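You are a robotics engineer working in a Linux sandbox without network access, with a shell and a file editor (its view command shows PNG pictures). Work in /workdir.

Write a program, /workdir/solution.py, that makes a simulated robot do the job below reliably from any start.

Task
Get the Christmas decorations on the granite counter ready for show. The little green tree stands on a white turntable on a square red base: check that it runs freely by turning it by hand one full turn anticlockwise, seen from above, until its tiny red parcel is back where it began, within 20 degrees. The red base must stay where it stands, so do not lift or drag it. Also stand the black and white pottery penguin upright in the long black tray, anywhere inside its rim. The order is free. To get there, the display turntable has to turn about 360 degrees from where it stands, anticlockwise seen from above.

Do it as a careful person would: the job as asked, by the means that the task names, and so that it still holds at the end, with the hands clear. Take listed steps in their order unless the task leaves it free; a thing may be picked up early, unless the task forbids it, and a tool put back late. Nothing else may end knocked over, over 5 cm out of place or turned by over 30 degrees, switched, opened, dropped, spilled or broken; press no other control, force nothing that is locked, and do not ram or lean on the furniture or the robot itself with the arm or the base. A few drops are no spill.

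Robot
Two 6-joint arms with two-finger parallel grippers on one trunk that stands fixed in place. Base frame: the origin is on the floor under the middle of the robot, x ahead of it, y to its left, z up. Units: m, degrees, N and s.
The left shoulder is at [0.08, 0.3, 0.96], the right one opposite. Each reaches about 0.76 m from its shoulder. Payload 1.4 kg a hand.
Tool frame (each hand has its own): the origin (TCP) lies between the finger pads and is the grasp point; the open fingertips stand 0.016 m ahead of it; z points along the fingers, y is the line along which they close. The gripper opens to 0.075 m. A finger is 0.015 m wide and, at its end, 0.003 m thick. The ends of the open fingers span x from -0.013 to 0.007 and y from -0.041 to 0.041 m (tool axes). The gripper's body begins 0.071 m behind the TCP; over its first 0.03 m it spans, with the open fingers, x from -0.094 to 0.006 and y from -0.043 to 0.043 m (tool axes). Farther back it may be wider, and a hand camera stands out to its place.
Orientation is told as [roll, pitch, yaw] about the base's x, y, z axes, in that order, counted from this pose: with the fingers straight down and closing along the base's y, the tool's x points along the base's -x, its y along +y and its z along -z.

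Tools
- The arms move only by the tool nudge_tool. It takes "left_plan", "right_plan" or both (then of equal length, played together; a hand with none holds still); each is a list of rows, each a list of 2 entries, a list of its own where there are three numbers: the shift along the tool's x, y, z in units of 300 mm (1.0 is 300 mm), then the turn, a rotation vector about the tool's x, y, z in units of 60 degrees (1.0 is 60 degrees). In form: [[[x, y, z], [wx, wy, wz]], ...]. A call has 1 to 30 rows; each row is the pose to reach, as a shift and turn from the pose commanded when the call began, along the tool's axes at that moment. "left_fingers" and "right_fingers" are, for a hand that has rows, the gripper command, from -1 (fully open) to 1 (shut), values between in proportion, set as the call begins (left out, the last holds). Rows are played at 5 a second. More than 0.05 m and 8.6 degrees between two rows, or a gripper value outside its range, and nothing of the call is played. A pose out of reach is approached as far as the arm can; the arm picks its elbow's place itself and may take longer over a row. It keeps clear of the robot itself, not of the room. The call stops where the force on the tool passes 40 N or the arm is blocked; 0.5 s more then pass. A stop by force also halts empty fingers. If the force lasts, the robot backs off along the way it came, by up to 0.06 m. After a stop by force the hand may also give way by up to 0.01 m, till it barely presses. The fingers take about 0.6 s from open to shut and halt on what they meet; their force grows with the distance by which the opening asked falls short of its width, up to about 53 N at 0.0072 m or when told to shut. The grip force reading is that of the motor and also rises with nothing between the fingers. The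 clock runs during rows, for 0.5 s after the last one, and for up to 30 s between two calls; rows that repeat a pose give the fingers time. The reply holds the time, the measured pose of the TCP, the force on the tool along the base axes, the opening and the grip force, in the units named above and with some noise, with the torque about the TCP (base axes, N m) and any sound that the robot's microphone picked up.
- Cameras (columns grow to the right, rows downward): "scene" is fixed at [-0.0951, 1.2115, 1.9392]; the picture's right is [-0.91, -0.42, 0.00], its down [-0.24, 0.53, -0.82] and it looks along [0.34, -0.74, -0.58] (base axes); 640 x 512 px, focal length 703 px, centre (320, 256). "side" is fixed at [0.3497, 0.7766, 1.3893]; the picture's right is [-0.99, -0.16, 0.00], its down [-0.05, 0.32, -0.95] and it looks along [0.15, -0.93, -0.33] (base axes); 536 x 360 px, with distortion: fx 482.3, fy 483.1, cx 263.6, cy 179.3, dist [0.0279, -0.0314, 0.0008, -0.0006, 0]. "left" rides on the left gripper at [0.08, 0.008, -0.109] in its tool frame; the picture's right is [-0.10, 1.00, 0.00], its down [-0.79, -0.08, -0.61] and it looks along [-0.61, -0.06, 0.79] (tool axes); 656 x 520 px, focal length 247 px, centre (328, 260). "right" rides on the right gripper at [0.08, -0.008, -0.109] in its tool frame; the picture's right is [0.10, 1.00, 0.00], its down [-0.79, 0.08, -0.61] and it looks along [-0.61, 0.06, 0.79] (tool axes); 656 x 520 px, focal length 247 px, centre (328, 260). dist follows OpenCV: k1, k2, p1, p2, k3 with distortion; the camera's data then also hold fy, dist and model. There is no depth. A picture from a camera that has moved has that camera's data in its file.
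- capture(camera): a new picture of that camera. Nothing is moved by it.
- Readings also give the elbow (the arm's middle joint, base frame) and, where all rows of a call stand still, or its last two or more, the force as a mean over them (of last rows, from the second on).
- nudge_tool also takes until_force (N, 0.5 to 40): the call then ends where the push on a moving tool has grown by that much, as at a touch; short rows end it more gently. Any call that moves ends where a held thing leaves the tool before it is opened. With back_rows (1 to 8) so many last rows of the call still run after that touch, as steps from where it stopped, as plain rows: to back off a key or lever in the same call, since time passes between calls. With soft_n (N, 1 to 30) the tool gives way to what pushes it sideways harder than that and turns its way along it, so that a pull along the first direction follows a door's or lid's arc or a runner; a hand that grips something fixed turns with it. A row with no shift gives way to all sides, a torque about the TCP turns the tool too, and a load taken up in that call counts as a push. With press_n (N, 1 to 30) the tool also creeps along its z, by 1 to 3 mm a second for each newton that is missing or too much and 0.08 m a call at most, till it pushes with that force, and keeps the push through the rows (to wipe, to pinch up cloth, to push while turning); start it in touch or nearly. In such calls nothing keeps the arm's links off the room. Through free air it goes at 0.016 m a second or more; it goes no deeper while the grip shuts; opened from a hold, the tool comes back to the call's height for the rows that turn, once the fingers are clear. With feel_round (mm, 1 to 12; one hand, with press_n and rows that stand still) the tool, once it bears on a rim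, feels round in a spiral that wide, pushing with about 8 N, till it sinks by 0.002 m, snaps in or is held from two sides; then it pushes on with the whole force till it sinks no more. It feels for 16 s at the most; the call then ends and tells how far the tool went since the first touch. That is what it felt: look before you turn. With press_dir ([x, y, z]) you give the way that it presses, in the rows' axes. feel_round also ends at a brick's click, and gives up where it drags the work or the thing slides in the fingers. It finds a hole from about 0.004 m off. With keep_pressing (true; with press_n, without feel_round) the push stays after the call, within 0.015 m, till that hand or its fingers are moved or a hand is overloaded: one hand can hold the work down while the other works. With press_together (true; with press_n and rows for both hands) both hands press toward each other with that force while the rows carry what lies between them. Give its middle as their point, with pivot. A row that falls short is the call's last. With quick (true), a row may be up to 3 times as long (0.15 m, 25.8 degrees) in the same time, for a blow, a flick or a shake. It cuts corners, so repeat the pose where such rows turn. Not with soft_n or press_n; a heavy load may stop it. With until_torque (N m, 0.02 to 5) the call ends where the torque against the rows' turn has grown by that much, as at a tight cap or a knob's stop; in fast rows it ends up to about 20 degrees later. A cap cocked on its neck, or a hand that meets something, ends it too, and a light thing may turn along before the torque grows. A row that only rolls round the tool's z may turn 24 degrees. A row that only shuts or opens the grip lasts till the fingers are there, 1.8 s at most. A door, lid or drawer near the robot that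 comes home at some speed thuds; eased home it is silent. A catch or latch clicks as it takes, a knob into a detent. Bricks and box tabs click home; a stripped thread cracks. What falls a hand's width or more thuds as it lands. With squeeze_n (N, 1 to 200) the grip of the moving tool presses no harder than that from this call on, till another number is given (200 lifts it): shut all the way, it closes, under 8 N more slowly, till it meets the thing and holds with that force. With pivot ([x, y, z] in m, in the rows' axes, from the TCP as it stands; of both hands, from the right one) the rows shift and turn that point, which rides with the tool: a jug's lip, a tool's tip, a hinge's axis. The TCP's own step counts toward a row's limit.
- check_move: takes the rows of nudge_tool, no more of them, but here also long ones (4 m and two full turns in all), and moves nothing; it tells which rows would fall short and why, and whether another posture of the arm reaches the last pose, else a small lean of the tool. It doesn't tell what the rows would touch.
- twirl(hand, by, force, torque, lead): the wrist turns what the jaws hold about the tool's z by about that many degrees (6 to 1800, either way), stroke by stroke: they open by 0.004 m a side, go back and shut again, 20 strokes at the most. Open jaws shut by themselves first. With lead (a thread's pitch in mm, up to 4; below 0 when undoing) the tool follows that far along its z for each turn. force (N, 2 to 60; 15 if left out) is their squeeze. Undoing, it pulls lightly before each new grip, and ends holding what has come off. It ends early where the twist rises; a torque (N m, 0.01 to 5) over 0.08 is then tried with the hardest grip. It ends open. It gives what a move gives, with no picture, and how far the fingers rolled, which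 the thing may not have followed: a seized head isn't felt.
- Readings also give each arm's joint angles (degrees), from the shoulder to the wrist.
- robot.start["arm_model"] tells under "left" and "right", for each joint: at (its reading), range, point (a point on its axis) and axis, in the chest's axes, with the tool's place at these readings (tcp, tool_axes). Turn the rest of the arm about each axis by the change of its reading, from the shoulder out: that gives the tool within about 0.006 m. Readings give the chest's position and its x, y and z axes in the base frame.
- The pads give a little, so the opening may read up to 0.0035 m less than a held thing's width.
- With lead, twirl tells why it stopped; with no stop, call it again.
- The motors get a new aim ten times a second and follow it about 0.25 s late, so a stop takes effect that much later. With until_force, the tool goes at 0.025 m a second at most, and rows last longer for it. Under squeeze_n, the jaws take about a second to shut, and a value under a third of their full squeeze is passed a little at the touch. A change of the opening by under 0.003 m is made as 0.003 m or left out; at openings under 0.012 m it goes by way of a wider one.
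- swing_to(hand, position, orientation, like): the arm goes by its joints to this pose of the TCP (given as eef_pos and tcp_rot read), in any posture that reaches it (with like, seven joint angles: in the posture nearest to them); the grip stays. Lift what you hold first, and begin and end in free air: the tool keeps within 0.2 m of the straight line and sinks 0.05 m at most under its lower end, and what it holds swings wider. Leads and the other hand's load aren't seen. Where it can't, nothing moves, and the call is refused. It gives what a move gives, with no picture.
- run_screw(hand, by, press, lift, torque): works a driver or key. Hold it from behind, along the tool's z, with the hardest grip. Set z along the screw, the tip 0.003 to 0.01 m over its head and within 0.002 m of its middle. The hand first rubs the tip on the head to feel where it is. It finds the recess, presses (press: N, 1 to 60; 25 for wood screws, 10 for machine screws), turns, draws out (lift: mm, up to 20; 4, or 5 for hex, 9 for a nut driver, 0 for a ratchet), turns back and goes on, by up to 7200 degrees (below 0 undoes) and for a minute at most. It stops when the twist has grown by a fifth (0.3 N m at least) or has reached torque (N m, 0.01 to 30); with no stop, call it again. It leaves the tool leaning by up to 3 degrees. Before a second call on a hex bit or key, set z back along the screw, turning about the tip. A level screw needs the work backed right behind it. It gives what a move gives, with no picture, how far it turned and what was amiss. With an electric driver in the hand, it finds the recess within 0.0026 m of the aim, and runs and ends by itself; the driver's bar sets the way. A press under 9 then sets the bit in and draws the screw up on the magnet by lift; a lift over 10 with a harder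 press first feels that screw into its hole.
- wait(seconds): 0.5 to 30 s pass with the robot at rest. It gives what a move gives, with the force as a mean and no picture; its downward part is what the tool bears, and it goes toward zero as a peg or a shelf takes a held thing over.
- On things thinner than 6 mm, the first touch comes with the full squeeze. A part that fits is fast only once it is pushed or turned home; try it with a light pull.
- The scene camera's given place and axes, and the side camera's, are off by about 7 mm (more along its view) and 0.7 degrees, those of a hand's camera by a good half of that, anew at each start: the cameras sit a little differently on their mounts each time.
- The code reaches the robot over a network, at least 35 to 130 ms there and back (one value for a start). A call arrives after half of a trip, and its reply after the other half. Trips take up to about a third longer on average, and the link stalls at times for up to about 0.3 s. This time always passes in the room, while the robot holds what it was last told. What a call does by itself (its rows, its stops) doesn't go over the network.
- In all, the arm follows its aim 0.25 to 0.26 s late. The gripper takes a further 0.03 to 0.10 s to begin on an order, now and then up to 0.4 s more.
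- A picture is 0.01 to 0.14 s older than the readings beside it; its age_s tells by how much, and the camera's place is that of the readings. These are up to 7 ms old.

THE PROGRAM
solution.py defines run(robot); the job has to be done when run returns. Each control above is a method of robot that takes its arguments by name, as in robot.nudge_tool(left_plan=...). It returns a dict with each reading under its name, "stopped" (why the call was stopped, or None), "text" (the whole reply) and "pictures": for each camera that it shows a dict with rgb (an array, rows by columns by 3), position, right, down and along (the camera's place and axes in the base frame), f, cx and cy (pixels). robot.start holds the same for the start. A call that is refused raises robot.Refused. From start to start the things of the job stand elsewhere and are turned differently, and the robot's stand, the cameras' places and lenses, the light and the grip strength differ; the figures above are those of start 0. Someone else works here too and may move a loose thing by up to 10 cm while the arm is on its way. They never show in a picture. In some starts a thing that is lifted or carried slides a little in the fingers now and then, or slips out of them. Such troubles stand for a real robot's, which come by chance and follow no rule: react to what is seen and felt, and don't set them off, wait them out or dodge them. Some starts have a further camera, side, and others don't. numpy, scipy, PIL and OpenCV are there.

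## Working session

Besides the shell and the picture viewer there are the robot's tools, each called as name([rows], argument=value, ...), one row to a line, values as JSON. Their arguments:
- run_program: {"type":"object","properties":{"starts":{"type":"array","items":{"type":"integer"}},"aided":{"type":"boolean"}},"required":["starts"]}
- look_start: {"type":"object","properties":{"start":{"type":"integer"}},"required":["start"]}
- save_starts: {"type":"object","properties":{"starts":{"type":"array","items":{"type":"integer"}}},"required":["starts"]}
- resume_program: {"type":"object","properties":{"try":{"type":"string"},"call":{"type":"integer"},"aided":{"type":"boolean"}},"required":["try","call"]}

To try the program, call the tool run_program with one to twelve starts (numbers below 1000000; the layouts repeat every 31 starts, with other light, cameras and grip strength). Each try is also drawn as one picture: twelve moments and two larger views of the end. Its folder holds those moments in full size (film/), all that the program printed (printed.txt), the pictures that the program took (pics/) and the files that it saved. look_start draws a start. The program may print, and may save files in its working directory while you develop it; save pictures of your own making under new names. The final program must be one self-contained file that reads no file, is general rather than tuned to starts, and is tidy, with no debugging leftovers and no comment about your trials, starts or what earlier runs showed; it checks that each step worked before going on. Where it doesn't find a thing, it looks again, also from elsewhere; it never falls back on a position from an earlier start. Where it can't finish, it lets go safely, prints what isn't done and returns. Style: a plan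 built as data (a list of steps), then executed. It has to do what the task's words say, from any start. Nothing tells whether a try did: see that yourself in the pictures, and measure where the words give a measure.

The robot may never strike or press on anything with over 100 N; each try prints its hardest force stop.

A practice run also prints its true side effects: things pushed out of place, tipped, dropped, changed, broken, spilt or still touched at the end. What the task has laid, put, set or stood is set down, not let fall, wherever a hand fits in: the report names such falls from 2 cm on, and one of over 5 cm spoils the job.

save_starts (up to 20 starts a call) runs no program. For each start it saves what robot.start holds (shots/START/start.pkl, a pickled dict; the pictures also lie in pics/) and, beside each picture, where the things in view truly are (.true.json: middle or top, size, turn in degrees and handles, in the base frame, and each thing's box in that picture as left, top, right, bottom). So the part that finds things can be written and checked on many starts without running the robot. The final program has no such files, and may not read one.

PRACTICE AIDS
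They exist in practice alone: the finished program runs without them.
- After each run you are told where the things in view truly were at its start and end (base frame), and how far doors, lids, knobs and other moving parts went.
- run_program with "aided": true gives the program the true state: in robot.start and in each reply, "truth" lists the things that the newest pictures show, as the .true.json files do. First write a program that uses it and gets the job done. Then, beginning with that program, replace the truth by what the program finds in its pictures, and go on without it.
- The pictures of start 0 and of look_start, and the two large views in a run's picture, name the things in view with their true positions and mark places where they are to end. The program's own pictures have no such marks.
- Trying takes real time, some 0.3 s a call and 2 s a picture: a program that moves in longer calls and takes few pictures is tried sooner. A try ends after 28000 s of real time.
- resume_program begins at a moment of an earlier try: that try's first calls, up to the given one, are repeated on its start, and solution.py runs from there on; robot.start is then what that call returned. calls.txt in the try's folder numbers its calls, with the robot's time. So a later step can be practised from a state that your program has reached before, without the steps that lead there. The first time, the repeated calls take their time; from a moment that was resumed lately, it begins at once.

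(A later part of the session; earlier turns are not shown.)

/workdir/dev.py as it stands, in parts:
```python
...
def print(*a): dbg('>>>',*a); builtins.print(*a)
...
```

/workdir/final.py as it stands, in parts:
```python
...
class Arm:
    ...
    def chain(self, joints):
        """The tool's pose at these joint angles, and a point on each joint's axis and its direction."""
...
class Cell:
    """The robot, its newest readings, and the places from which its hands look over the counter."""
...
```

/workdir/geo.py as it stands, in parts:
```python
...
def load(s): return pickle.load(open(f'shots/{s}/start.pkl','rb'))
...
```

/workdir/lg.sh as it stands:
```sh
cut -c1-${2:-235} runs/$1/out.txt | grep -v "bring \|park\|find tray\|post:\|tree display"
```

run_program(starts=[253,254,255,256,257,258,259,260,261,262,263,264])

```text
start 253: the program ran to its end; ended at 547 s after 160 calls; force stops 0; side effects: none; picture: runs/073_start253/film.png
truly, at the start (base frame, m): display turntable middle [0.55, 0.257, 1.014], turned to 0.0 degrees (shut 0.0, open 360.0); pottery penguin middle [0.683, -0.006, 0.994], turned -171.0 degrees; black tray top [0.55, -0.057, 0.938], turned -90.0 degrees; left stocking holder middle [0.245, -0.49, 0.893], turned -90.0 degrees; turning display switch middle [0.545, 0.321, 0.958], slid to 0.0 (shut 0.0, open 0.01); turning tree display middle [0.55, 0.258, 0.959], turned -90.0 degrees; stocking loop middle [0.21, -0.491, 0.844], turned -91.0 degrees; long black tray middle [0.55, -0.057, 0.945], turned -90.0 degrees; tall cookie tin middle [0.6, 0.503, 1.048], turned -90.0 degrees; left christmas stocking middle [0.212, -0.488, 0.558], its own corners [[0.249, -0.392, 0.457], [0.196, -0.53, 0.342],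 [0.167, -0.602, 0.735], [0.212, -0.488, 0.821]], 20% lying open; near cupboard left door middle [0.493, 0.448, 0.509], turned to 0.0 degrees (shut 0.0, open 88.0)
truly, at the end (base frame, m): display turntable middle [0.551, 0.259, 1.014], turned to 363.3 degrees (shut 0.0, open 360.0); pottery penguin middle [0.543, -0.099, 0.998], turned 175.0 degrees; black tray top [0.539, -0.057, 0.938], turned -91.0 degrees; turning tree display middle [0.551, 0.259, 0.959], turned -90.0 degrees; turning display switch middle [0.546, 0.322, 0.958], slid to 0.0 (shut 0.0, open 0.01); long black tray middle [0.539, -0.057, 0.945], turned -91.0 degrees; left stocking holder middle [0.245, -0.49, 0.893], turned -90.0 degrees; stocking loop middle [0.21, -0.491, 0.844], turned -91.0 degrees; tall cookie tin middle [0.6, 0.503, 1.048], turned -90.0 degrees; cookie tin lid middle [0.6, 0.503, 1.155], turned -90.0 degrees
truly, parts that move: display turntable turns from 0 (shut) to 360 (open) degrees: 0 at the start, 0 to 363.3 on the way, 363.3 at the end; turning display switch slides from 0 (shut) to 10 (open) mm: 0 at the start, 0 to 0 on the way, 0 at the end; near cupboard left door turns from 0 (shut) to 88 (open) degrees: 0 at the start, 0 to 0 on the way, 0 at the end
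The turntable has turned by 362 degrees; its base is 1 mm from where it stood.
Carry: the left arm fell short (stopped in row 12 (left hand): the held thing left the tool; the commanded pose is now the measured one).
Survey: can't find the penguin and the tray.
Reach head: something holds the hand back.
Survey: can't find the penguin and the tray.
The penguin stands in the tray, 6 mm from its middle line.

start 254: the program ran to its end; ended at 517 s after 168 calls; force stops 0; side effects: none; picture: runs/073_start254/film.png
truly, at the start (base frame, m): display turntable middle [0.55, 0.267, 1.014], turned to 0.0 degrees (shut 0.0, open 360.0); pottery penguin middle [0.678, 0.005, 0.994], turned -160.0 degrees; black tray top [0.55, -0.047, 0.938], turned -90.0 degrees; left stocking holder middle [0.245, -0.49, 0.893], turned -90.0 degrees; turning display switch middle [0.545, 0.331, 0.958], slid to 0.0 (shut 0.0, open 0.01); turning tree display middle [0.55, 0.268, 0.959], turned -90.0 degrees; long black tray middle [0.55, -0.047, 0.945], turned -90.0 degrees; tall cookie tin middle [0.6, 0.512, 1.048], turned -90.0 degrees; left christmas stocking middle [0.212, -0.488, 0.558], its own corners [[0.249, -0.392, 0.457], [0.196, -0.53, 0.342], [0.167, -0.602, 0.735], [0.212, -0.488, 0.821]], 20% lying open
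truly, at the end (base frame, m): display turntable middle [0.551, 0.269, 1.014], turned to 361.7 degrees (shut 0.0, open 360.0); pottery penguin middle [0.543, 0.073, 0.998], turned -155.0 degrees; black tray top [0.547, -0.047, 0.938], turned -89.0 degrees; turning tree display middle [0.55, 0.27, 0.959], turned -90.0 degrees; turning display switch middle [0.545, 0.333, 0.958], slid to 0.0 (shut 0.0, open 0.01); long black tray middle [0.547, -0.047, 0.945], turned -89.0 degrees; left stocking holder middle [0.245, -0.49, 0.893], turned -90.0 degrees; tall cookie tin middle [0.6, 0.512, 1.048], turned -90.0 degrees; cookie tin lid middle [0.6, 0.512, 1.155], turned -90.0 degrees
truly, parts that move: display turntable turns from 0 (shut) to 360 (open) degrees: 0 at the start, 0 to 361.7 on the way, 361.7 at the end; turning display switch slides from 0 (shut) to 10 (open) mm: 0 at the start, 0 to 0 on the way, 0 at the end
The turntable has turned by 361 degrees; its base is 1 mm from where it stood.
Approach: the penguin is no longer where it stood.
Reach head: can't get the fingers round the penguin's head.
Lift: the left arm fell short (stopped in row 12 (left hand): the held thing left the tool; the commanded pose is now the measured one).
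Lift: the left arm fell short (stopped in row 12 (left hand): the held thing left the tool; the commanded pose is now the measured one).
The penguin stands in the tray, 3 mm from its middle line.

start 255: the program ran to its end; ended at 210 s after 84 calls; force stops 0; side effects: none; picture: runs/073_start255/film.png
truly, at the start (base frame, m): display turntable middle [0.6, 0.079, 1.014], turned to 0.0 degrees (shut 0.0, open 360.0); pottery penguin middle [0.727, -0.164, 0.994], turned -98.0 degrees; black tray top [0.6, -0.235, 0.938], turned -90.0 degrees; long black tray middle [0.6, -0.235, 0.945], turned -90.0 degrees; turning display switch middle [0.595, 0.143, 0.958], slid to 0.0 (shut 0.0, open 0.01); tall cookie tin middle [0.65, 0.325, 1.048], turned -90.0 degrees; turning tree display middle [0.6, 0.08, 0.959], turned -90.0 degrees; left stocking holder middle [0.295, -0.64, 0.893], turned -90.0 degrees; cookie tin lid middle [0.65, 0.325, 1.155], turned -90.0 degrees; near cupboard left door middle [0.543, 0.298, 0.509], turned to 0.0 degrees (shut 0.0, open 88.0); near cupboard right door middle [0.543, -0.22, 0.509], turned to 0.0 degrees (shut 0.0, open 88.0)
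truly, at the end (base frame, m): display turntable middle [0.602, 0.079, 1.014], turned to 359.4 degrees (shut 0.0, open 360.0); pottery penguin middle [0.603, -0.124, 0.998], turned -94.0 degrees; black tray top [0.6, -0.235, 0.938], turned -90.0 degrees; long black tray middle [0.6, -0.235, 0.945], turned -90.0 degrees; turning display switch middle [0.596, 0.143, 0.958], slid to 0.0 (shut 0.0, open 0.01); tall cookie tin middle [0.65, 0.325, 1.048], turned -90.0 degrees; turning tree display middle [0.601, 0.08, 0.959], turned -90.0 degrees; cookie tin lid middle [0.65, 0.325, 1.155], turned -90.0 degrees; left stocking holder middle [0.295, -0.64, 0.893], turned -90.0 degrees
truly, parts that move: display turntable turns from 0 (shut) to 360 (open) degrees: 0 at the start, -4.1 to 359.4 on the way, 359.4 at the end; turning display switch slides from 0 (shut) to 10 (open) mm: 0 at the start, 0 to 0 on the way, 0 at the end; near cupboard left door turns from 0 (shut) to 88 (open) degrees: 0 at the start, 0 to 0 on the way, 0 at the end; near cupboard right door turns from 0 (shut) to 88 (open) degrees: 0 at the start, 0 to 0 on the way, 0 at the end
The turntable has turned by 360 degrees; its base is 2 mm from where it stood.
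The penguin stands in the tray, 5 mm from its middle line.

start 256: the program ran to its end; ended at 258 s after 99 calls; force stops 0; side effects: none; picture: runs/073_start256/film.png
truly, at the start (base frame, m): display turntable middle [0.55, 0.24, 1.014], turned to 0.0 degrees (shut 0.0, open 360.0); pottery penguin middle [0.686, -0.092, 0.994], turned 51.0 degrees; black tray top [0.545, -0.044, 0.938], turned -92.0 degrees; turning display switch middle [0.545, 0.304, 0.958], slid to 0.0 (shut 0.0, open 0.01); turning tree display middle [0.55, 0.241, 0.959], turned -90.0 degrees; long black tray middle [0.545, -0.044, 0.945], turned -92.0 degrees; tall cookie tin middle [0.6, 0.486, 1.048], turned -90.0 degrees; near cupboard left door middle [0.493, 0.348, 0.509], turned to 0.0 degrees (shut 0.0, open 88.0); left christmas stocking middle [0.212, -0.588, 0.558], its own corners [[0.249, -0.492, 0.457], [0.196, -0.63, 0.342], [0.167, -0.702, 0.735], [0.212, -0.588, 0.821]], 20% lying open; near cupboard right door middle [0.493, -0.17, 0.509], turned to 0.0 degrees (shut 0.0, open 88.0); cookie tin lid middle [0.6, 0.486, 1.155], turned -90.0 degrees
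truly, at the end (base frame, m): display turntable middle [0.551, 0.241, 1.014], turned to 363.1 degrees (shut 0.0, open 360.0); pottery penguin middle [0.554, -0.092, 0.998], turned 48.0 degrees; black tray top [0.545, -0.044, 0.938], turned -92.0 degrees; turning display switch middle [0.545, 0.304, 0.958], slid to 0.0 (shut 0.0, open 0.01); turning tree display middle [0.55, 0.241, 0.959], turned -90.0 degrees; long black tray middle [0.545, -0.044, 0.945], turned -92.0 degrees; tall cookie tin middle [0.6, 0.486, 1.048], turned -90.0 degrees; cookie tin lid middle [0.6, 0.486, 1.155], turned -90.0 degrees
truly, parts that move: display turntable turns from 0 (shut) to 360 (open) degrees: 0 at the start, 0 to 363.1 on the way, 363.1 at the end; turning display switch slides from 0 (shut) to 10 (open) mm: 0 at the start, 0 to 0 on the way, 0 at the end; near cupboard left door turns from 0 (shut) to 88 (open) degrees: 0 at the start, 0 to 0 on the way, 0 at the end; near cupboard right door turns from 0 (shut) to 88 (open) degrees: 0 at the start, 0 to 0 on the way, 0 at the end
The turntable has turned by 363 degrees; its base is 2 mm from where it stood.
Lift: the right arm fell short (stopped in row 8 (right hand): the held thing left the tool; the commanded pose is now the measured one).
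The penguin stands in the tray, 12 mm from its middle line.

start 257: the program ran to its end; ended at 195 s after 78 calls; force stops 0; side effects: none; picture: runs/073_start257/film.png
truly, at the start (base frame, m): display turntable middle [0.55, 0.152, 1.014], turned to 0.0 degrees (shut 0.0, open 360.0); pottery penguin middle [0.686, -0.08, 0.994], turned -147.0 degrees; black tray top [0.55, -0.162, 0.938], turned -90.0 degrees; turning display switch middle [0.545, 0.216, 0.958], slid to 0.0 (shut 0.0, open 0.01); long black tray middle [0.55, -0.162, 0.945], turned -90.0 degrees; turning tree display middle [0.55, 0.153, 0.959], turned -90.0 degrees; tall cookie tin middle [0.6, 0.398, 1.048], turned -90.0 degrees; left stocking holder middle [0.245, -0.69, 0.893], turned -90.0 degrees; stocking loop middle [0.21, -0.691, 0.844], turned -91.0 degrees; cookie tin lid middle [0.6, 0.398, 1.155], turned -90.0 degrees; near cupboard right door middle [0.493, -0.27, 0.509], turned to 0.0 degrees (shut 0.0, open 88.0); near cupboard left door middle [0.493, 0.248, 0.509], turned to 0.0 degrees (shut 0.0, open 88.0)
truly, at the end (base frame, m): display turntable middle [0.551, 0.152, 1.014], turned to 362.8 degrees (shut 0.0, open 360.0); pottery penguin middle [0.549, -0.074, 0.998], turned -134.0 degrees; black tray top [0.55, -0.162, 0.938], turned -90.0 degrees; turning display switch middle [0.546, 0.216, 0.958], slid to 0.0 (shut 0.0, open 0.01); long black tray middle [0.55, -0.162, 0.945], turned -90.0 degrees; turning tree display middle [0.55, 0.153, 0.959], turned -90.0 degrees; tall cookie tin middle [0.6, 0.398, 1.048], turned -90.0 degrees; cookie tin lid middle [0.6, 0.398, 1.155], turned -90.0 degrees
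truly, parts that move: display turntable turns from 0 (shut) to 360 (open) degrees: 0 at the start, 0 to 362.8 on the way, 362.8 at the end; turning display switch slides from 0 (shut) to 10 (open) mm: 0 at the start, 0 to 0 on the way, 0 at the end; near cupboard right door turns from 0 (shut) to 88 (open) degrees: 0 at the start, 0 to 0 on the way, 0 at the end; near cupboard left door turns from 0 (shut) to 88 (open) degrees: 0 at the start, 0 to 0 on the way, 0 at the end
The turntable has turned by 361 degrees; its base is 1 mm from where it stood.
The penguin stands in the tray, 1 mm from its middle line.

start 258: the program ran to its end; ended at 231 s after 90 calls; force stops 0; side effects: none; picture: runs/073_start258/film.png
truly, at the start (base frame, m): display turntable middle [0.55, 0.268, 1.014], turned to 0.0 degrees (shut 0.0, open 360.0); pottery penguin middle [0.686, -0.007, 0.994], turned 142.0 degrees; black tray top [0.545, -0.06, 0.938], turned -94.0 degrees; turning display switch middle [0.545, 0.332, 0.958], slid to 0.0 (shut 0.0, open 0.01); turning tree display middle [0.55, 0.269, 0.959], turned -90.0 degrees; long black tray middle [0.545, -0.06, 0.945], turned -94.0 degrees; tall cookie tin middle [0.6, 0.514, 1.048], turned -90.0 degrees; left christmas stocking middle [0.212, -0.488, 0.558], its own corners [[0.249, -0.392, 0.457], [0.196, -0.53, 0.342], [0.167, -0.602, 0.735], [0.212, -0.488, 0.821]], 20% lying open; near cupboard left door middle [0.493, 0.448, 0.509], turned to 0.0 degrees (shut 0.0, open 88.0)
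truly, at the end (base frame, m): display turntable middle [0.551, 0.268, 1.014], turned to 358.7 degrees (shut 0.0, open 360.0); pottery penguin middle [0.564, 0.03, 0.998], turned 142.0 degrees; black tray top [0.545, -0.06, 0.938], turned -94.0 degrees; turning tree display middle [0.55, 0.268, 0.959], turned -89.0 degrees; turning display switch middle [0.545, 0.331, 0.958], slid to 0.0 (shut 0.0, open 0.01); long black tray middle [0.545, -0.06, 0.945], turned -94.0 degrees; tall cookie tin middle [0.6, 0.514, 1.048], turned -90.0 degrees; cookie tin lid middle [0.6, 0.514, 1.155], turned -90.0 degrees
truly, parts that move: display turntable turns from 0 (shut) to 360 (open) degrees: 0 at the start, -1.4 to 358.7 on the way, 358.7 at the end; turning display switch slides from 0 (shut) to 10 (open) mm: 0 at the start, 0 to 0 on the way, 0 at the end; near cupboard left door turns from 0 (shut) to 88 (open) degrees: 0 at the start, 0 to 0 on the way, 0 at the end
The turntable has turned by 359 degrees; its base is 2 mm from where it stood.
The penguin stands in the tray, 12 mm from its middle line.

start 259: the program ran to its end; ended at 193 s after 78 calls; force stops 0; side effects: none; picture: runs/073_start259/film.png
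truly, at the start (base frame, m): display turntable middle [0.55, 0.069, 1.014], turned to 0.0 degrees (shut 0.0, open 360.0); pottery penguin middle [0.673, -0.154, 0.994], turned -163.0 degrees; black tray top [0.55, -0.245, 0.938], turned -90.0 degrees; long black tray middle [0.55, -0.245, 0.945], turned -90.0 degrees; turning display switch middle [0.545, 0.133, 0.958], slid to 0.0 (shut 0.0, open 0.01); tall cookie tin middle [0.6, 0.315, 1.048], turned -90.0 degrees; turning tree display middle [0.55, 0.07, 0.959], turned -90.0 degrees; left stocking holder middle [0.245, -0.69, 0.893], turned -90.0 degrees; cookie tin lid middle [0.6, 0.315, 1.155], turned -90.0 degrees; stocking loop middle [0.21, -0.691, 0.844], turned -91.0 degrees; near cupboard right door middle [0.493, -0.27, 0.509], turned to 0.0 degrees (shut 0.0, open 88.0); near cupboard left door middle [0.493, 0.248, 0.509], turned to 0.0 degrees (shut 0.0, open 88.0)
truly, at the end (base frame, m): display turntable middle [0.55, 0.07, 1.014], turned to 360.0 degrees (shut 0.0, open 360.0); pottery penguin middle [0.552, -0.152, 0.998], turned -162.0 degrees; black tray top [0.55, -0.245, 0.938], turned -90.0 degrees; long black tray middle [0.55, -0.245, 0.945], turned -90.0 degrees; turning display switch middle [0.545, 0.133, 0.958], slid to 0.0 (shut 0.0, open 0.01); tall cookie tin middle [0.6, 0.315, 1.048], turned -90.0 degrees; turning tree display middle [0.55, 0.07, 0.959], turned -90.0 degrees; cookie tin lid middle [0.6, 0.315, 1.155], turned -90.0 degrees
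truly, parts that move: display turntable turns from 0 (shut) to 360 (open) degrees: 0 at the start, 0 to 360 on the way, 360 at the end; turning display switch slides from 0 (shut) to 10 (open) mm: 0 at the start, 0 to 0 on the way, 0 at the end; near cupboard right door turns from 0 (shut) to 88 (open) degrees: 0 at the start, 0 to 0 on the way, 0 at the end; near cupboard left door turns from 0 (shut) to 88 (open) degrees: 0 at the start, 0 to 0 on the way, 0 at the end
The turntable has turned by 359 degrees; its base is 2 mm from where it stood.
The penguin stands in the tray, 0 mm from its middle line.

start 260: the program ran to its end; ended at 208 s after 81 calls; force stops 0; side effects: none; picture: runs/073_start260/film.png
truly, at the start (base frame, m): display turntable middle [0.55, 0.09, 1.014], turned to 0.0 degrees (shut 0.0, open 360.0); pottery penguin middle [0.685, -0.123, 0.994], turned -77.0 degrees; black tray top [0.55, -0.224, 0.938], turned -90.0 degrees; long black tray middle [0.55, -0.224, 0.945], turned -90.0 degrees; turning display switch middle [0.545, 0.154, 0.958], slid to 0.0 (shut 0.0, open 0.01); turning tree display middle [0.55, 0.091, 0.959], turned -90.0 degrees; tall cookie tin middle [0.6, 0.336, 1.048], turned -90.0 degrees; cookie tin lid middle [0.6, 0.336, 1.155], turned -90.0 degrees; near cupboard right door middle [0.493, -0.27, 0.509], turned to 0.0 degrees (shut 0.0, open 88.0); near cupboard left door middle [0.493, 0.248, 0.509], turned to 0.0 degrees (shut 0.0, open 88.0)
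truly, at the end (base frame, m): display turntable middle [0.551, 0.09, 1.014], turned to 361.5 degrees (shut 0.0, open 360.0); pottery penguin middle [0.546, -0.151, 0.998], turned -77.0 degrees; black tray top [0.55, -0.224, 0.938], turned -90.0 degrees; long black tray middle [0.55, -0.224, 0.945], turned -90.0 degrees; turning display switch middle [0.545, 0.154, 0.958], slid to 0.0 (shut 0.0, open 0.01); tall cookie tin middle [0.6, 0.336, 1.048], turned -90.0 degrees; turning tree display middle [0.55, 0.091, 0.959], turned -90.0 degrees; cookie tin lid middle [0.6, 0.336, 1.155], turned -90.0 degrees
truly, parts that move: display turntable turns from 0 (shut) to 360 (open) degrees: 0 at the start, 0 to 361.5 on the way, 361.5 at the end; turning display switch slides from 0 (shut) to 10 (open) mm: 0 at the start, 0 to 0 on the way, 0 at the end; near cupboard right door turns from 0 (shut) to 88 (open) degrees: 0 at the start, 0 to 0 on the way, 0 at the end; near cupboard left door turns from 0 (shut) to 88 (open) degrees: 0 at the start, 0 to 0 on the way, 0 at the end
The turntable has turned by 361 degrees; its base is 2 mm from where it stood.
The penguin stands in the tray, 3 mm from its middle line.

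start 261: the program ran to its end; ended at 226 s after 86 calls; force stops 0; side effects: none; picture: runs/073_start261/film.png
truly, at the start (base frame, m): display turntable middle [0.6, 0.289, 1.014], turned to 0.0 degrees (shut 0.0, open 360.0); pottery penguin middle [0.721, 0.054, 0.994], turned -89.0 degrees; black tray top [0.588, -0.1, 0.938], turned 89.0 degrees; turning tree display middle [0.6, 0.29, 0.959], turned -90.0 degrees; left stocking holder middle [0.295, -0.54, 0.893], turned -90.0 degrees; stocking loop middle [0.26, -0.541, 0.844], turned -91.0 degrees; long black tray middle [0.588, -0.1, 0.945], turned 89.0 degrees; tall cookie tin middle [0.65, 0.535, 1.048], turned -90.0 degrees; left christmas stocking middle [0.262, -0.538, 0.558], its own corners [[0.299, -0.442, 0.457], [0.246, -0.58, 0.342], [0.217, -0.652, 0.735], [0.262, -0.538, 0.821]], 20% lying open; near cupboard left door middle [0.543, 0.398, 0.509], turned to 0.0 degrees (shut 0.0, open 88.0); near cupboard right door middle [0.543, -0.12, 0.509], turned to 0.0 degrees (shut 0.0, open 88.0); cookie tin lid middle [0.65, 0.535, 1.155], turned -90.0 degrees
truly, at the end (base frame, m): display turntable middle [0.601, 0.289, 1.014], turned to 360.4 degrees (shut 0.0, open 360.0); pottery penguin middle [0.585, 0.011, 0.998], turned -89.0 degrees; black tray top [0.588, -0.1, 0.938], turned 89.0 degrees; turning tree display middle [0.6, 0.29, 0.959], turned -90.0 degrees; long black tray middle [0.588, -0.1, 0.945], turned 89.0 degrees; left stocking holder middle [0.295, -0.54, 0.893], turned -90.0 degrees; stocking loop middle [0.26, -0.541, 0.844], turned -91.0 degrees; tall cookie tin middle [0.65, 0.535, 1.048], turned -90.0 degrees
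truly, parts that move: display turntable turns from 0 (shut) to 360 (open) degrees: 0 at the start, 0 to 360.4 on the way, 360.4 at the end; near cupboard left door turns from 0 (shut) to 88 (open) degrees: 0 at the start, 0 to 0 on the way, 0 at the end; near cupboard right door turns from 0 (shut) to 88 (open) degrees: 0 at the start, 0 to 0 on the way, 0 at the end
The turntable has turned by 360 degrees; its base is 2 mm from where it stood.
The penguin stands in the tray, 6 mm from its middle line.

start 262: the program ran to its end; ended at 316 s after 106 calls; force stops 0; side effects: none; picture: runs/073_start262/film.png
truly, at the start (base frame, m): display turntable middle [0.55, 0.327, 1.014], turned to 0.0 degrees (shut 0.0, open 360.0); pottery penguin middle [0.686, 0.021, 0.994], turned 72.0 degrees; black tray top [0.541, 0.051, 0.938], turned 94.0 degrees; left stocking holder middle [0.245, -0.49, 0.893], turned -90.0 degrees; turning tree display middle [0.55, 0.328, 0.959], turned -90.0 degrees; stocking loop middle [0.21, -0.491, 0.844], turned -91.0 degrees; turning display switch middle [0.545, 0.391, 0.958], slid to 0.0 (shut 0.0, open 0.01); long black tray middle [0.541, 0.051, 0.945], turned 94.0 degrees; left christmas stocking middle [0.212, -0.488, 0.558], its own corners [[0.249, -0.392, 0.457], [0.196, -0.53, 0.342], [0.167, -0.602, 0.735], [0.212, -0.488, 0.821]], 20% lying open; tall cookie tin middle [0.6, 0.573, 1.048], turned -90.0 degrees
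truly, at the end (base frame, m): display turntable middle [0.55, 0.331, 1.014], turned to 361.1 degrees (shut 0.0, open 360.0); pottery penguin middle [0.781, -0.01, 0.994], turned 70.0 degrees; black tray top [0.541, 0.051, 0.938], turned 94.0 degrees; turning tree display middle [0.55, 0.331, 0.959], turned -90.0 degrees; turning display switch middle [0.545, 0.394, 0.958], slid to 0.0 (shut 0.0, open 0.01); left stocking holder middle [0.245, -0.49, 0.893], turned -90.0 degrees; long black tray middle [0.541, 0.051, 0.945], turned 94.0 degrees; stocking loop middle [0.21, -0.491, 0.844], turned -91.0 degrees; tall cookie tin middle [0.6, 0.573, 1.048], turned -90.0 degrees; cookie tin lid middle [0.6, 0.573, 1.155], turned -90.0 degrees
truly, parts that move: display turntable turns from 0 (shut) to 360 (open) degrees: 0 at the start, 0 to 366.7 on the way, 361.1 at the end; turning display switch slides from 0 (shut) to 10 (open) mm: 0 at the start, 0 to 0 on the way, 0 at the end
The turntable has turned by 361 degrees; its base is 3 mm from where it stood.
Approach: the penguin is no longer where it stood.
Survey: the penguin is out of reach.
Survey: the penguin is out of reach.
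Survey: the penguin is out of reach.
Survey: the penguin is out of reach.
Survey: the penguin is out of reach.
Survey: the penguin is out of reach.
Survey: the penguin is out of reach.
Not done: stand the penguin in the tray.

start 263: the program ran to its end; ended at 221 s after 86 calls; force stops 0; side effects: none; picture: runs/073_start263/film.png
truly, at the start (base frame, m): display turntable middle [0.55, 0.321, 1.014], turned to 0.0 degrees (shut 0.0, open 360.0); pottery penguin middle [0.678, -0.039, 0.994], turned -47.0 degrees; black tray top [0.55, 0.007, 0.938], turned -90.0 degrees; left stocking holder middle [0.245, -0.54, 0.893], turned -90.0 degrees; turning tree display middle [0.55, 0.322, 0.959], turned -90.0 degrees; stocking loop middle [0.21, -0.541, 0.844], turned -91.0 degrees; turning display switch middle [0.545, 0.385, 0.958], slid to 0.0 (shut 0.0, open 0.01); long black tray middle [0.55, 0.007, 0.945], turned -90.0 degrees; left christmas stocking middle [0.212, -0.538, 0.558], its own corners [[0.249, -0.442, 0.457], [0.196, -0.58, 0.342], [0.167, -0.652, 0.735], [0.212, -0.538, 0.821]], 20% lying open; tall cookie tin middle [0.6, 0.567, 1.048], turned -90.0 degrees; near cupboard left door middle [0.493, 0.398, 0.509], turned to 0.0 degrees (shut 0.0, open 88.0)
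truly, at the end (base frame, m): display turntable middle [0.551, 0.32, 1.014], turned to 357.1 degrees (shut 0.0, open 360.0); pottery penguin middle [0.557, -0.048, 0.998], turned -48.0 degrees; black tray top [0.55, 0.007, 0.938], turned -90.0 degrees; turning tree display middle [0.55, 0.32, 0.959], turned -89.0 degrees; turning display switch middle [0.544, 0.383, 0.958], slid to 0.0 (shut 0.0, open 0.01); long black tray middle [0.55, 0.007, 0.945], turned -90.0 degrees; left stocking holder middle [0.245, -0.54, 0.893], turned -90.0 degrees; stocking loop middle [0.21, -0.541, 0.844], turned -91.0 degrees; tall cookie tin middle [0.6, 0.567, 1.048], turned -90.0 degrees; cookie tin lid middle [0.6, 0.567, 1.155], turned -90.0 degrees
truly, parts that move: display turntable turns from 0 (shut) to 360 (open) degrees: 0 at the start, -3.9 to 357.2 on the way, 357.1 at the end; turning display switch slides from 0 (shut) to 10 (open) mm: 0 at the start, 0 to 0 on the way, 0 at the end; near cupboard left door turns from 0 (shut) to 88 (open) degrees: 0 at the start, 0 to 0 on the way, 0 at the end
The turntable has turned by 357 degrees; its base is 3 mm from where it stood.
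The penguin stands in the tray, 6 mm from its middle line.

start 264: the program ran to its end; ended at 209 s after 82 calls; force stops 0; side effects: none; picture: runs/073_start264/film.png
truly, at the start (base frame, m): display turntable middle [0.55, 0.271, 1.014], turned to 0.0 degrees (shut 0.0, open 360.0); pottery penguin middle [0.668, 0.09, 0.994], turned -9.0 degrees; black tray top [0.55, -0.043, 0.938], turned -90.0 degrees; left stocking holder middle [0.245, -0.54, 0.893], turned -90.0 degrees; turning display switch middle [0.545, 0.335, 0.958], slid to 0.0 (shut 0.0, open 0.01); turning tree display middle [0.55, 0.272, 0.959], turned -90.0 degrees; stocking loop middle [0.21, -0.541, 0.844], turned -91.0 degrees; long black tray middle [0.55, -0.043, 0.945], turned -90.0 degrees; tall cookie tin middle [0.6, 0.517, 1.048], turned -90.0 degrees; left christmas stocking middle [0.212, -0.538, 0.558], its own corners [[0.249, -0.442, 0.457], [0.196, -0.58, 0.342], [0.167, -0.652, 0.735], [0.212, -0.538, 0.821]], 20% lying open; near cupboard left door middle [0.493, 0.398, 0.509], turned to 0.0 degrees (shut 0.0, open 88.0)
truly, at the end (base frame, m): display turntable middle [0.551, 0.272, 1.014], turned to 363.2 degrees (shut 0.0, open 360.0); pottery penguin middle [0.56, 0.065, 0.998], turned -11.0 degrees; black tray top [0.55, -0.043, 0.938], turned -90.0 degrees; turning tree display middle [0.551, 0.273, 0.959], turned -90.0 degrees; turning display switch middle [0.545, 0.336, 0.958], slid to 0.0 (shut 0.0, open 0.01); long black tray middle [0.55, -0.043, 0.945], turned -90.0 degrees; left stocking holder middle [0.245, -0.54, 0.893], turned -90.0 degrees; stocking loop middle [0.21, -0.541, 0.844], turned -91.0 degrees; tall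 cookie tin middle [0.6, 0.517, 1.048], turned -90.0 degrees; cookie tin lid middle [0.6, 0.517, 1.155], turned -90.0 degrees
truly, parts that move: display turntable turns from 0 (shut) to 360 (open) degrees: 0 at the start, 0 to 363.2 on the way, 363.2 at the end; turning display switch slides from 0 (shut) to 10 (open) mm: 0 at the start, 0 to 0 on the way, 0 at the end; near cupboard left door turns from 0 (shut) to 88 (open) degrees: 0 at the start, 0 to 0 on the way, 0 at the end
The turntable has turned by 362 degrees; its base is 1 mm from where it stood.
The penguin stands in the tray, 10 mm from its middle line.
```

```bash
cd /workdir && cat > k1.py <<'E'
import pickle
exec(open('final.py').read())
np.set_printoptions(precision=4,suppress=True,linewidth=170)
class R: start=pickle.load(open('runs/073_start262/start.pkl','rb'))
c=Cell(R); a=c.right
print(a.pivots,a.axes,a.limits,a.rest_joints,a.rest_tool,sep='\n')
print(R.start['arm_model']['right']['range'])
from scipy.optimize import minimize
rng=np.random.default_rng(0)
for z in (0.96,0.98,1.0,1.035):
  for el in (None,30):
    best=None
    for k in range(12):
        lim=a.limits.T.copy()
        if el: lim[2,0]=max(lim[2,0],el)
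        x0=rng.uniform(*lim.T)
        def f(j):
            t=a.chain(j)[0]; return -np.linalg.norm((t.p-a.pivots[0])[:2])+300*(t.p[2]-z)**2
        r=minimize(lambda j:f(j*50),x0/50,bounds=lim/50)
        if best is None or r.fun<best.fun: best=r
    t=a.chain(best.x*50)[0]; print(z,el,round(-best.fun,4),(best.x*50).round(),'dip',np.degrees(np.arcsin(-t.R[2,2])).round(),'xaxis',t.R[:,0])
E
python k1.py; sh lg.sh 073_start262 200 | sed -n '/survey/,$p' | head -30
```

```text
[[ 0.0599 -0.3     0.9192]
 [ 0.0795 -0.2962  0.9601]
 [ 0.1133 -0.2897  1.2218]
 [ 0.3424 -0.2455  1.1259]
 [ 0.3822 -0.2378  1.0525]
 [ 0.3439 -0.2449  1.0166]]
[[ 0.      0.      1.    ]
 [-0.1895  0.9819  0.    ]
 [-0.1895  0.9819  0.    ]
 [-0.1895  0.9819  0.    ]
 [-0.9818 -0.1895 -0.015 ]
 [ 0.0131  0.011  -0.9999]]
[[-148.  -88.    2.  -88.    2. -118.]
 [ 173.  118.  175.   88.  178.  118.]]
[ 10.92   7.49 118.63  53.02  89.52  10.95]
Pose(p=array([ 0.3017, -0.2434,  0.885 ]), R=array([[-0.9999,  0.0004,  0.0131],
       [ 0.0006,  0.9999,  0.011 ],
       [-0.0131,  0.011 , -0.9999]]))
[[-148.0, 173.0], [-88.0, 118.0], [0.0, 0.0], [2.0, 175.0], [-88.0, 88.0], [2.0, 178.0], [-118.0, 118.0]]
0.96 None 0.7822 [127.  90.  14. -14.  75. -90.] dip -0.0 xaxis [ 0.6155  0.7882 -0.0018]
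0.96 30 0.7771 [ 95.  82.  30. -22.  75. -90.] dip -0.0 xaxis [ 0.9391  0.3436 -0.002 ]
0.98 None 0.782 [ 20.  89.  14. -14.  75. -90.] dip -1.0 xaxis [ 0.5709 -0.821   0.0053]
0.98 30 0.7768 [ 79.  81.  30. -22.  75. -90.] dip -1.0 xaxis [0.9973 0.0732 0.0051]
1.0 None 0.7812 [-104.   87.   14.  -14.   75.  -90.] dip -3.0 xaxis [-0.9999 -0.0107  0.0117]
1.0 30 0.776 [-73.  79.  30. -22. 105.  90.] dip -3.0 xaxis [0.9994 0.0317 0.0103]
1.035 None 0.7786 [ 31.  84.  14. -14.  75. -90.] dip -5.0 xaxis [ 0.7184 -0.6952  0.0235]
1.035 30 0.7291 [ -7. -88.  30. -35. 105.  90.] dip 3.0 xaxis [-0.1378  0.9904 -0.0104]
```

```bash
cd /workdir && ls && diff -r src src_v12 && echo same; wc -l src/* final.py; cat mk.sh
```

```text
__pycache__
c1.py
c2.py
c3.py
c4.py
c5.py
c6.py
c7.py
c8.py
c9.py
crops.py
dev.py
dims.py
dr.py
ds.py
e1.py
e2.py
e3.py
f1.py
f2.py
f3.py
f4.py
f5.py
f6.py
f7.py
final.py
fing.py
fviews.pkl
fviews2.pkl
geo.py
gs.py
j1.py
j2.py
k1.py
kin.py
lg.sh
m1.py
mk.sh
mont.py
off.py
p1.py
p2.py
p3.pkl
p3.py
p4.py
p5.py
p6.py
pc.py
pd.py
pics
pmodel.pkl
post.py
pviews.pkl
pviews2.pkl
r1.py
r2.py
r3.py
r4.py
r5.py
r6.py
r7.py
resume_from.txt
runs
shots
solution.py
sposes.pkl
src
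src_v1
src_v10
src_v11
src_v12
src_v2
src_v3
src_v4
src_v5
src_v6
src_v7
src_v8
src_v9
st.py
start0
summ.py
sviews.pkl
t1.py
t2.py
t3.py
t4.py
t5.py
t6.py
t7.py
t8.py
t9.py
td.py
v1.py
v10.py
v11.py
v12.py
v13.py
v14.py
v15.py
v16.py
v2.py
v3.py
v4.py
v5.py
v6.py
v7.py
v8.py
v9.pkl
v9.py
vis.py
w1.py
w2.py
w3.pkl
w3.py
w4.py
x1.py
x10.py
x11.py
x12.py
x13.py
x14.py
x15.py
x16.py
x17.py
x2.py
x3.py
x5.py
x6.py
x7.py
x8.py
x9.py
xlib.py
xx.py
zoom.py
same
   117 src/a_geometry.py
   110 src/b_things.py
   293 src/c_vision.py
   182 src/d_arm.py
   114 src/e_turn.py
   355 src/f_penguin.py
    45 src/g_plan.py
  1216 final.py
  2432 total
cd /workdir; cat src/[a-g]_*.py > final.py; cat final.py dev.py $1 > solution.py; python -m py_compile solution.py
```

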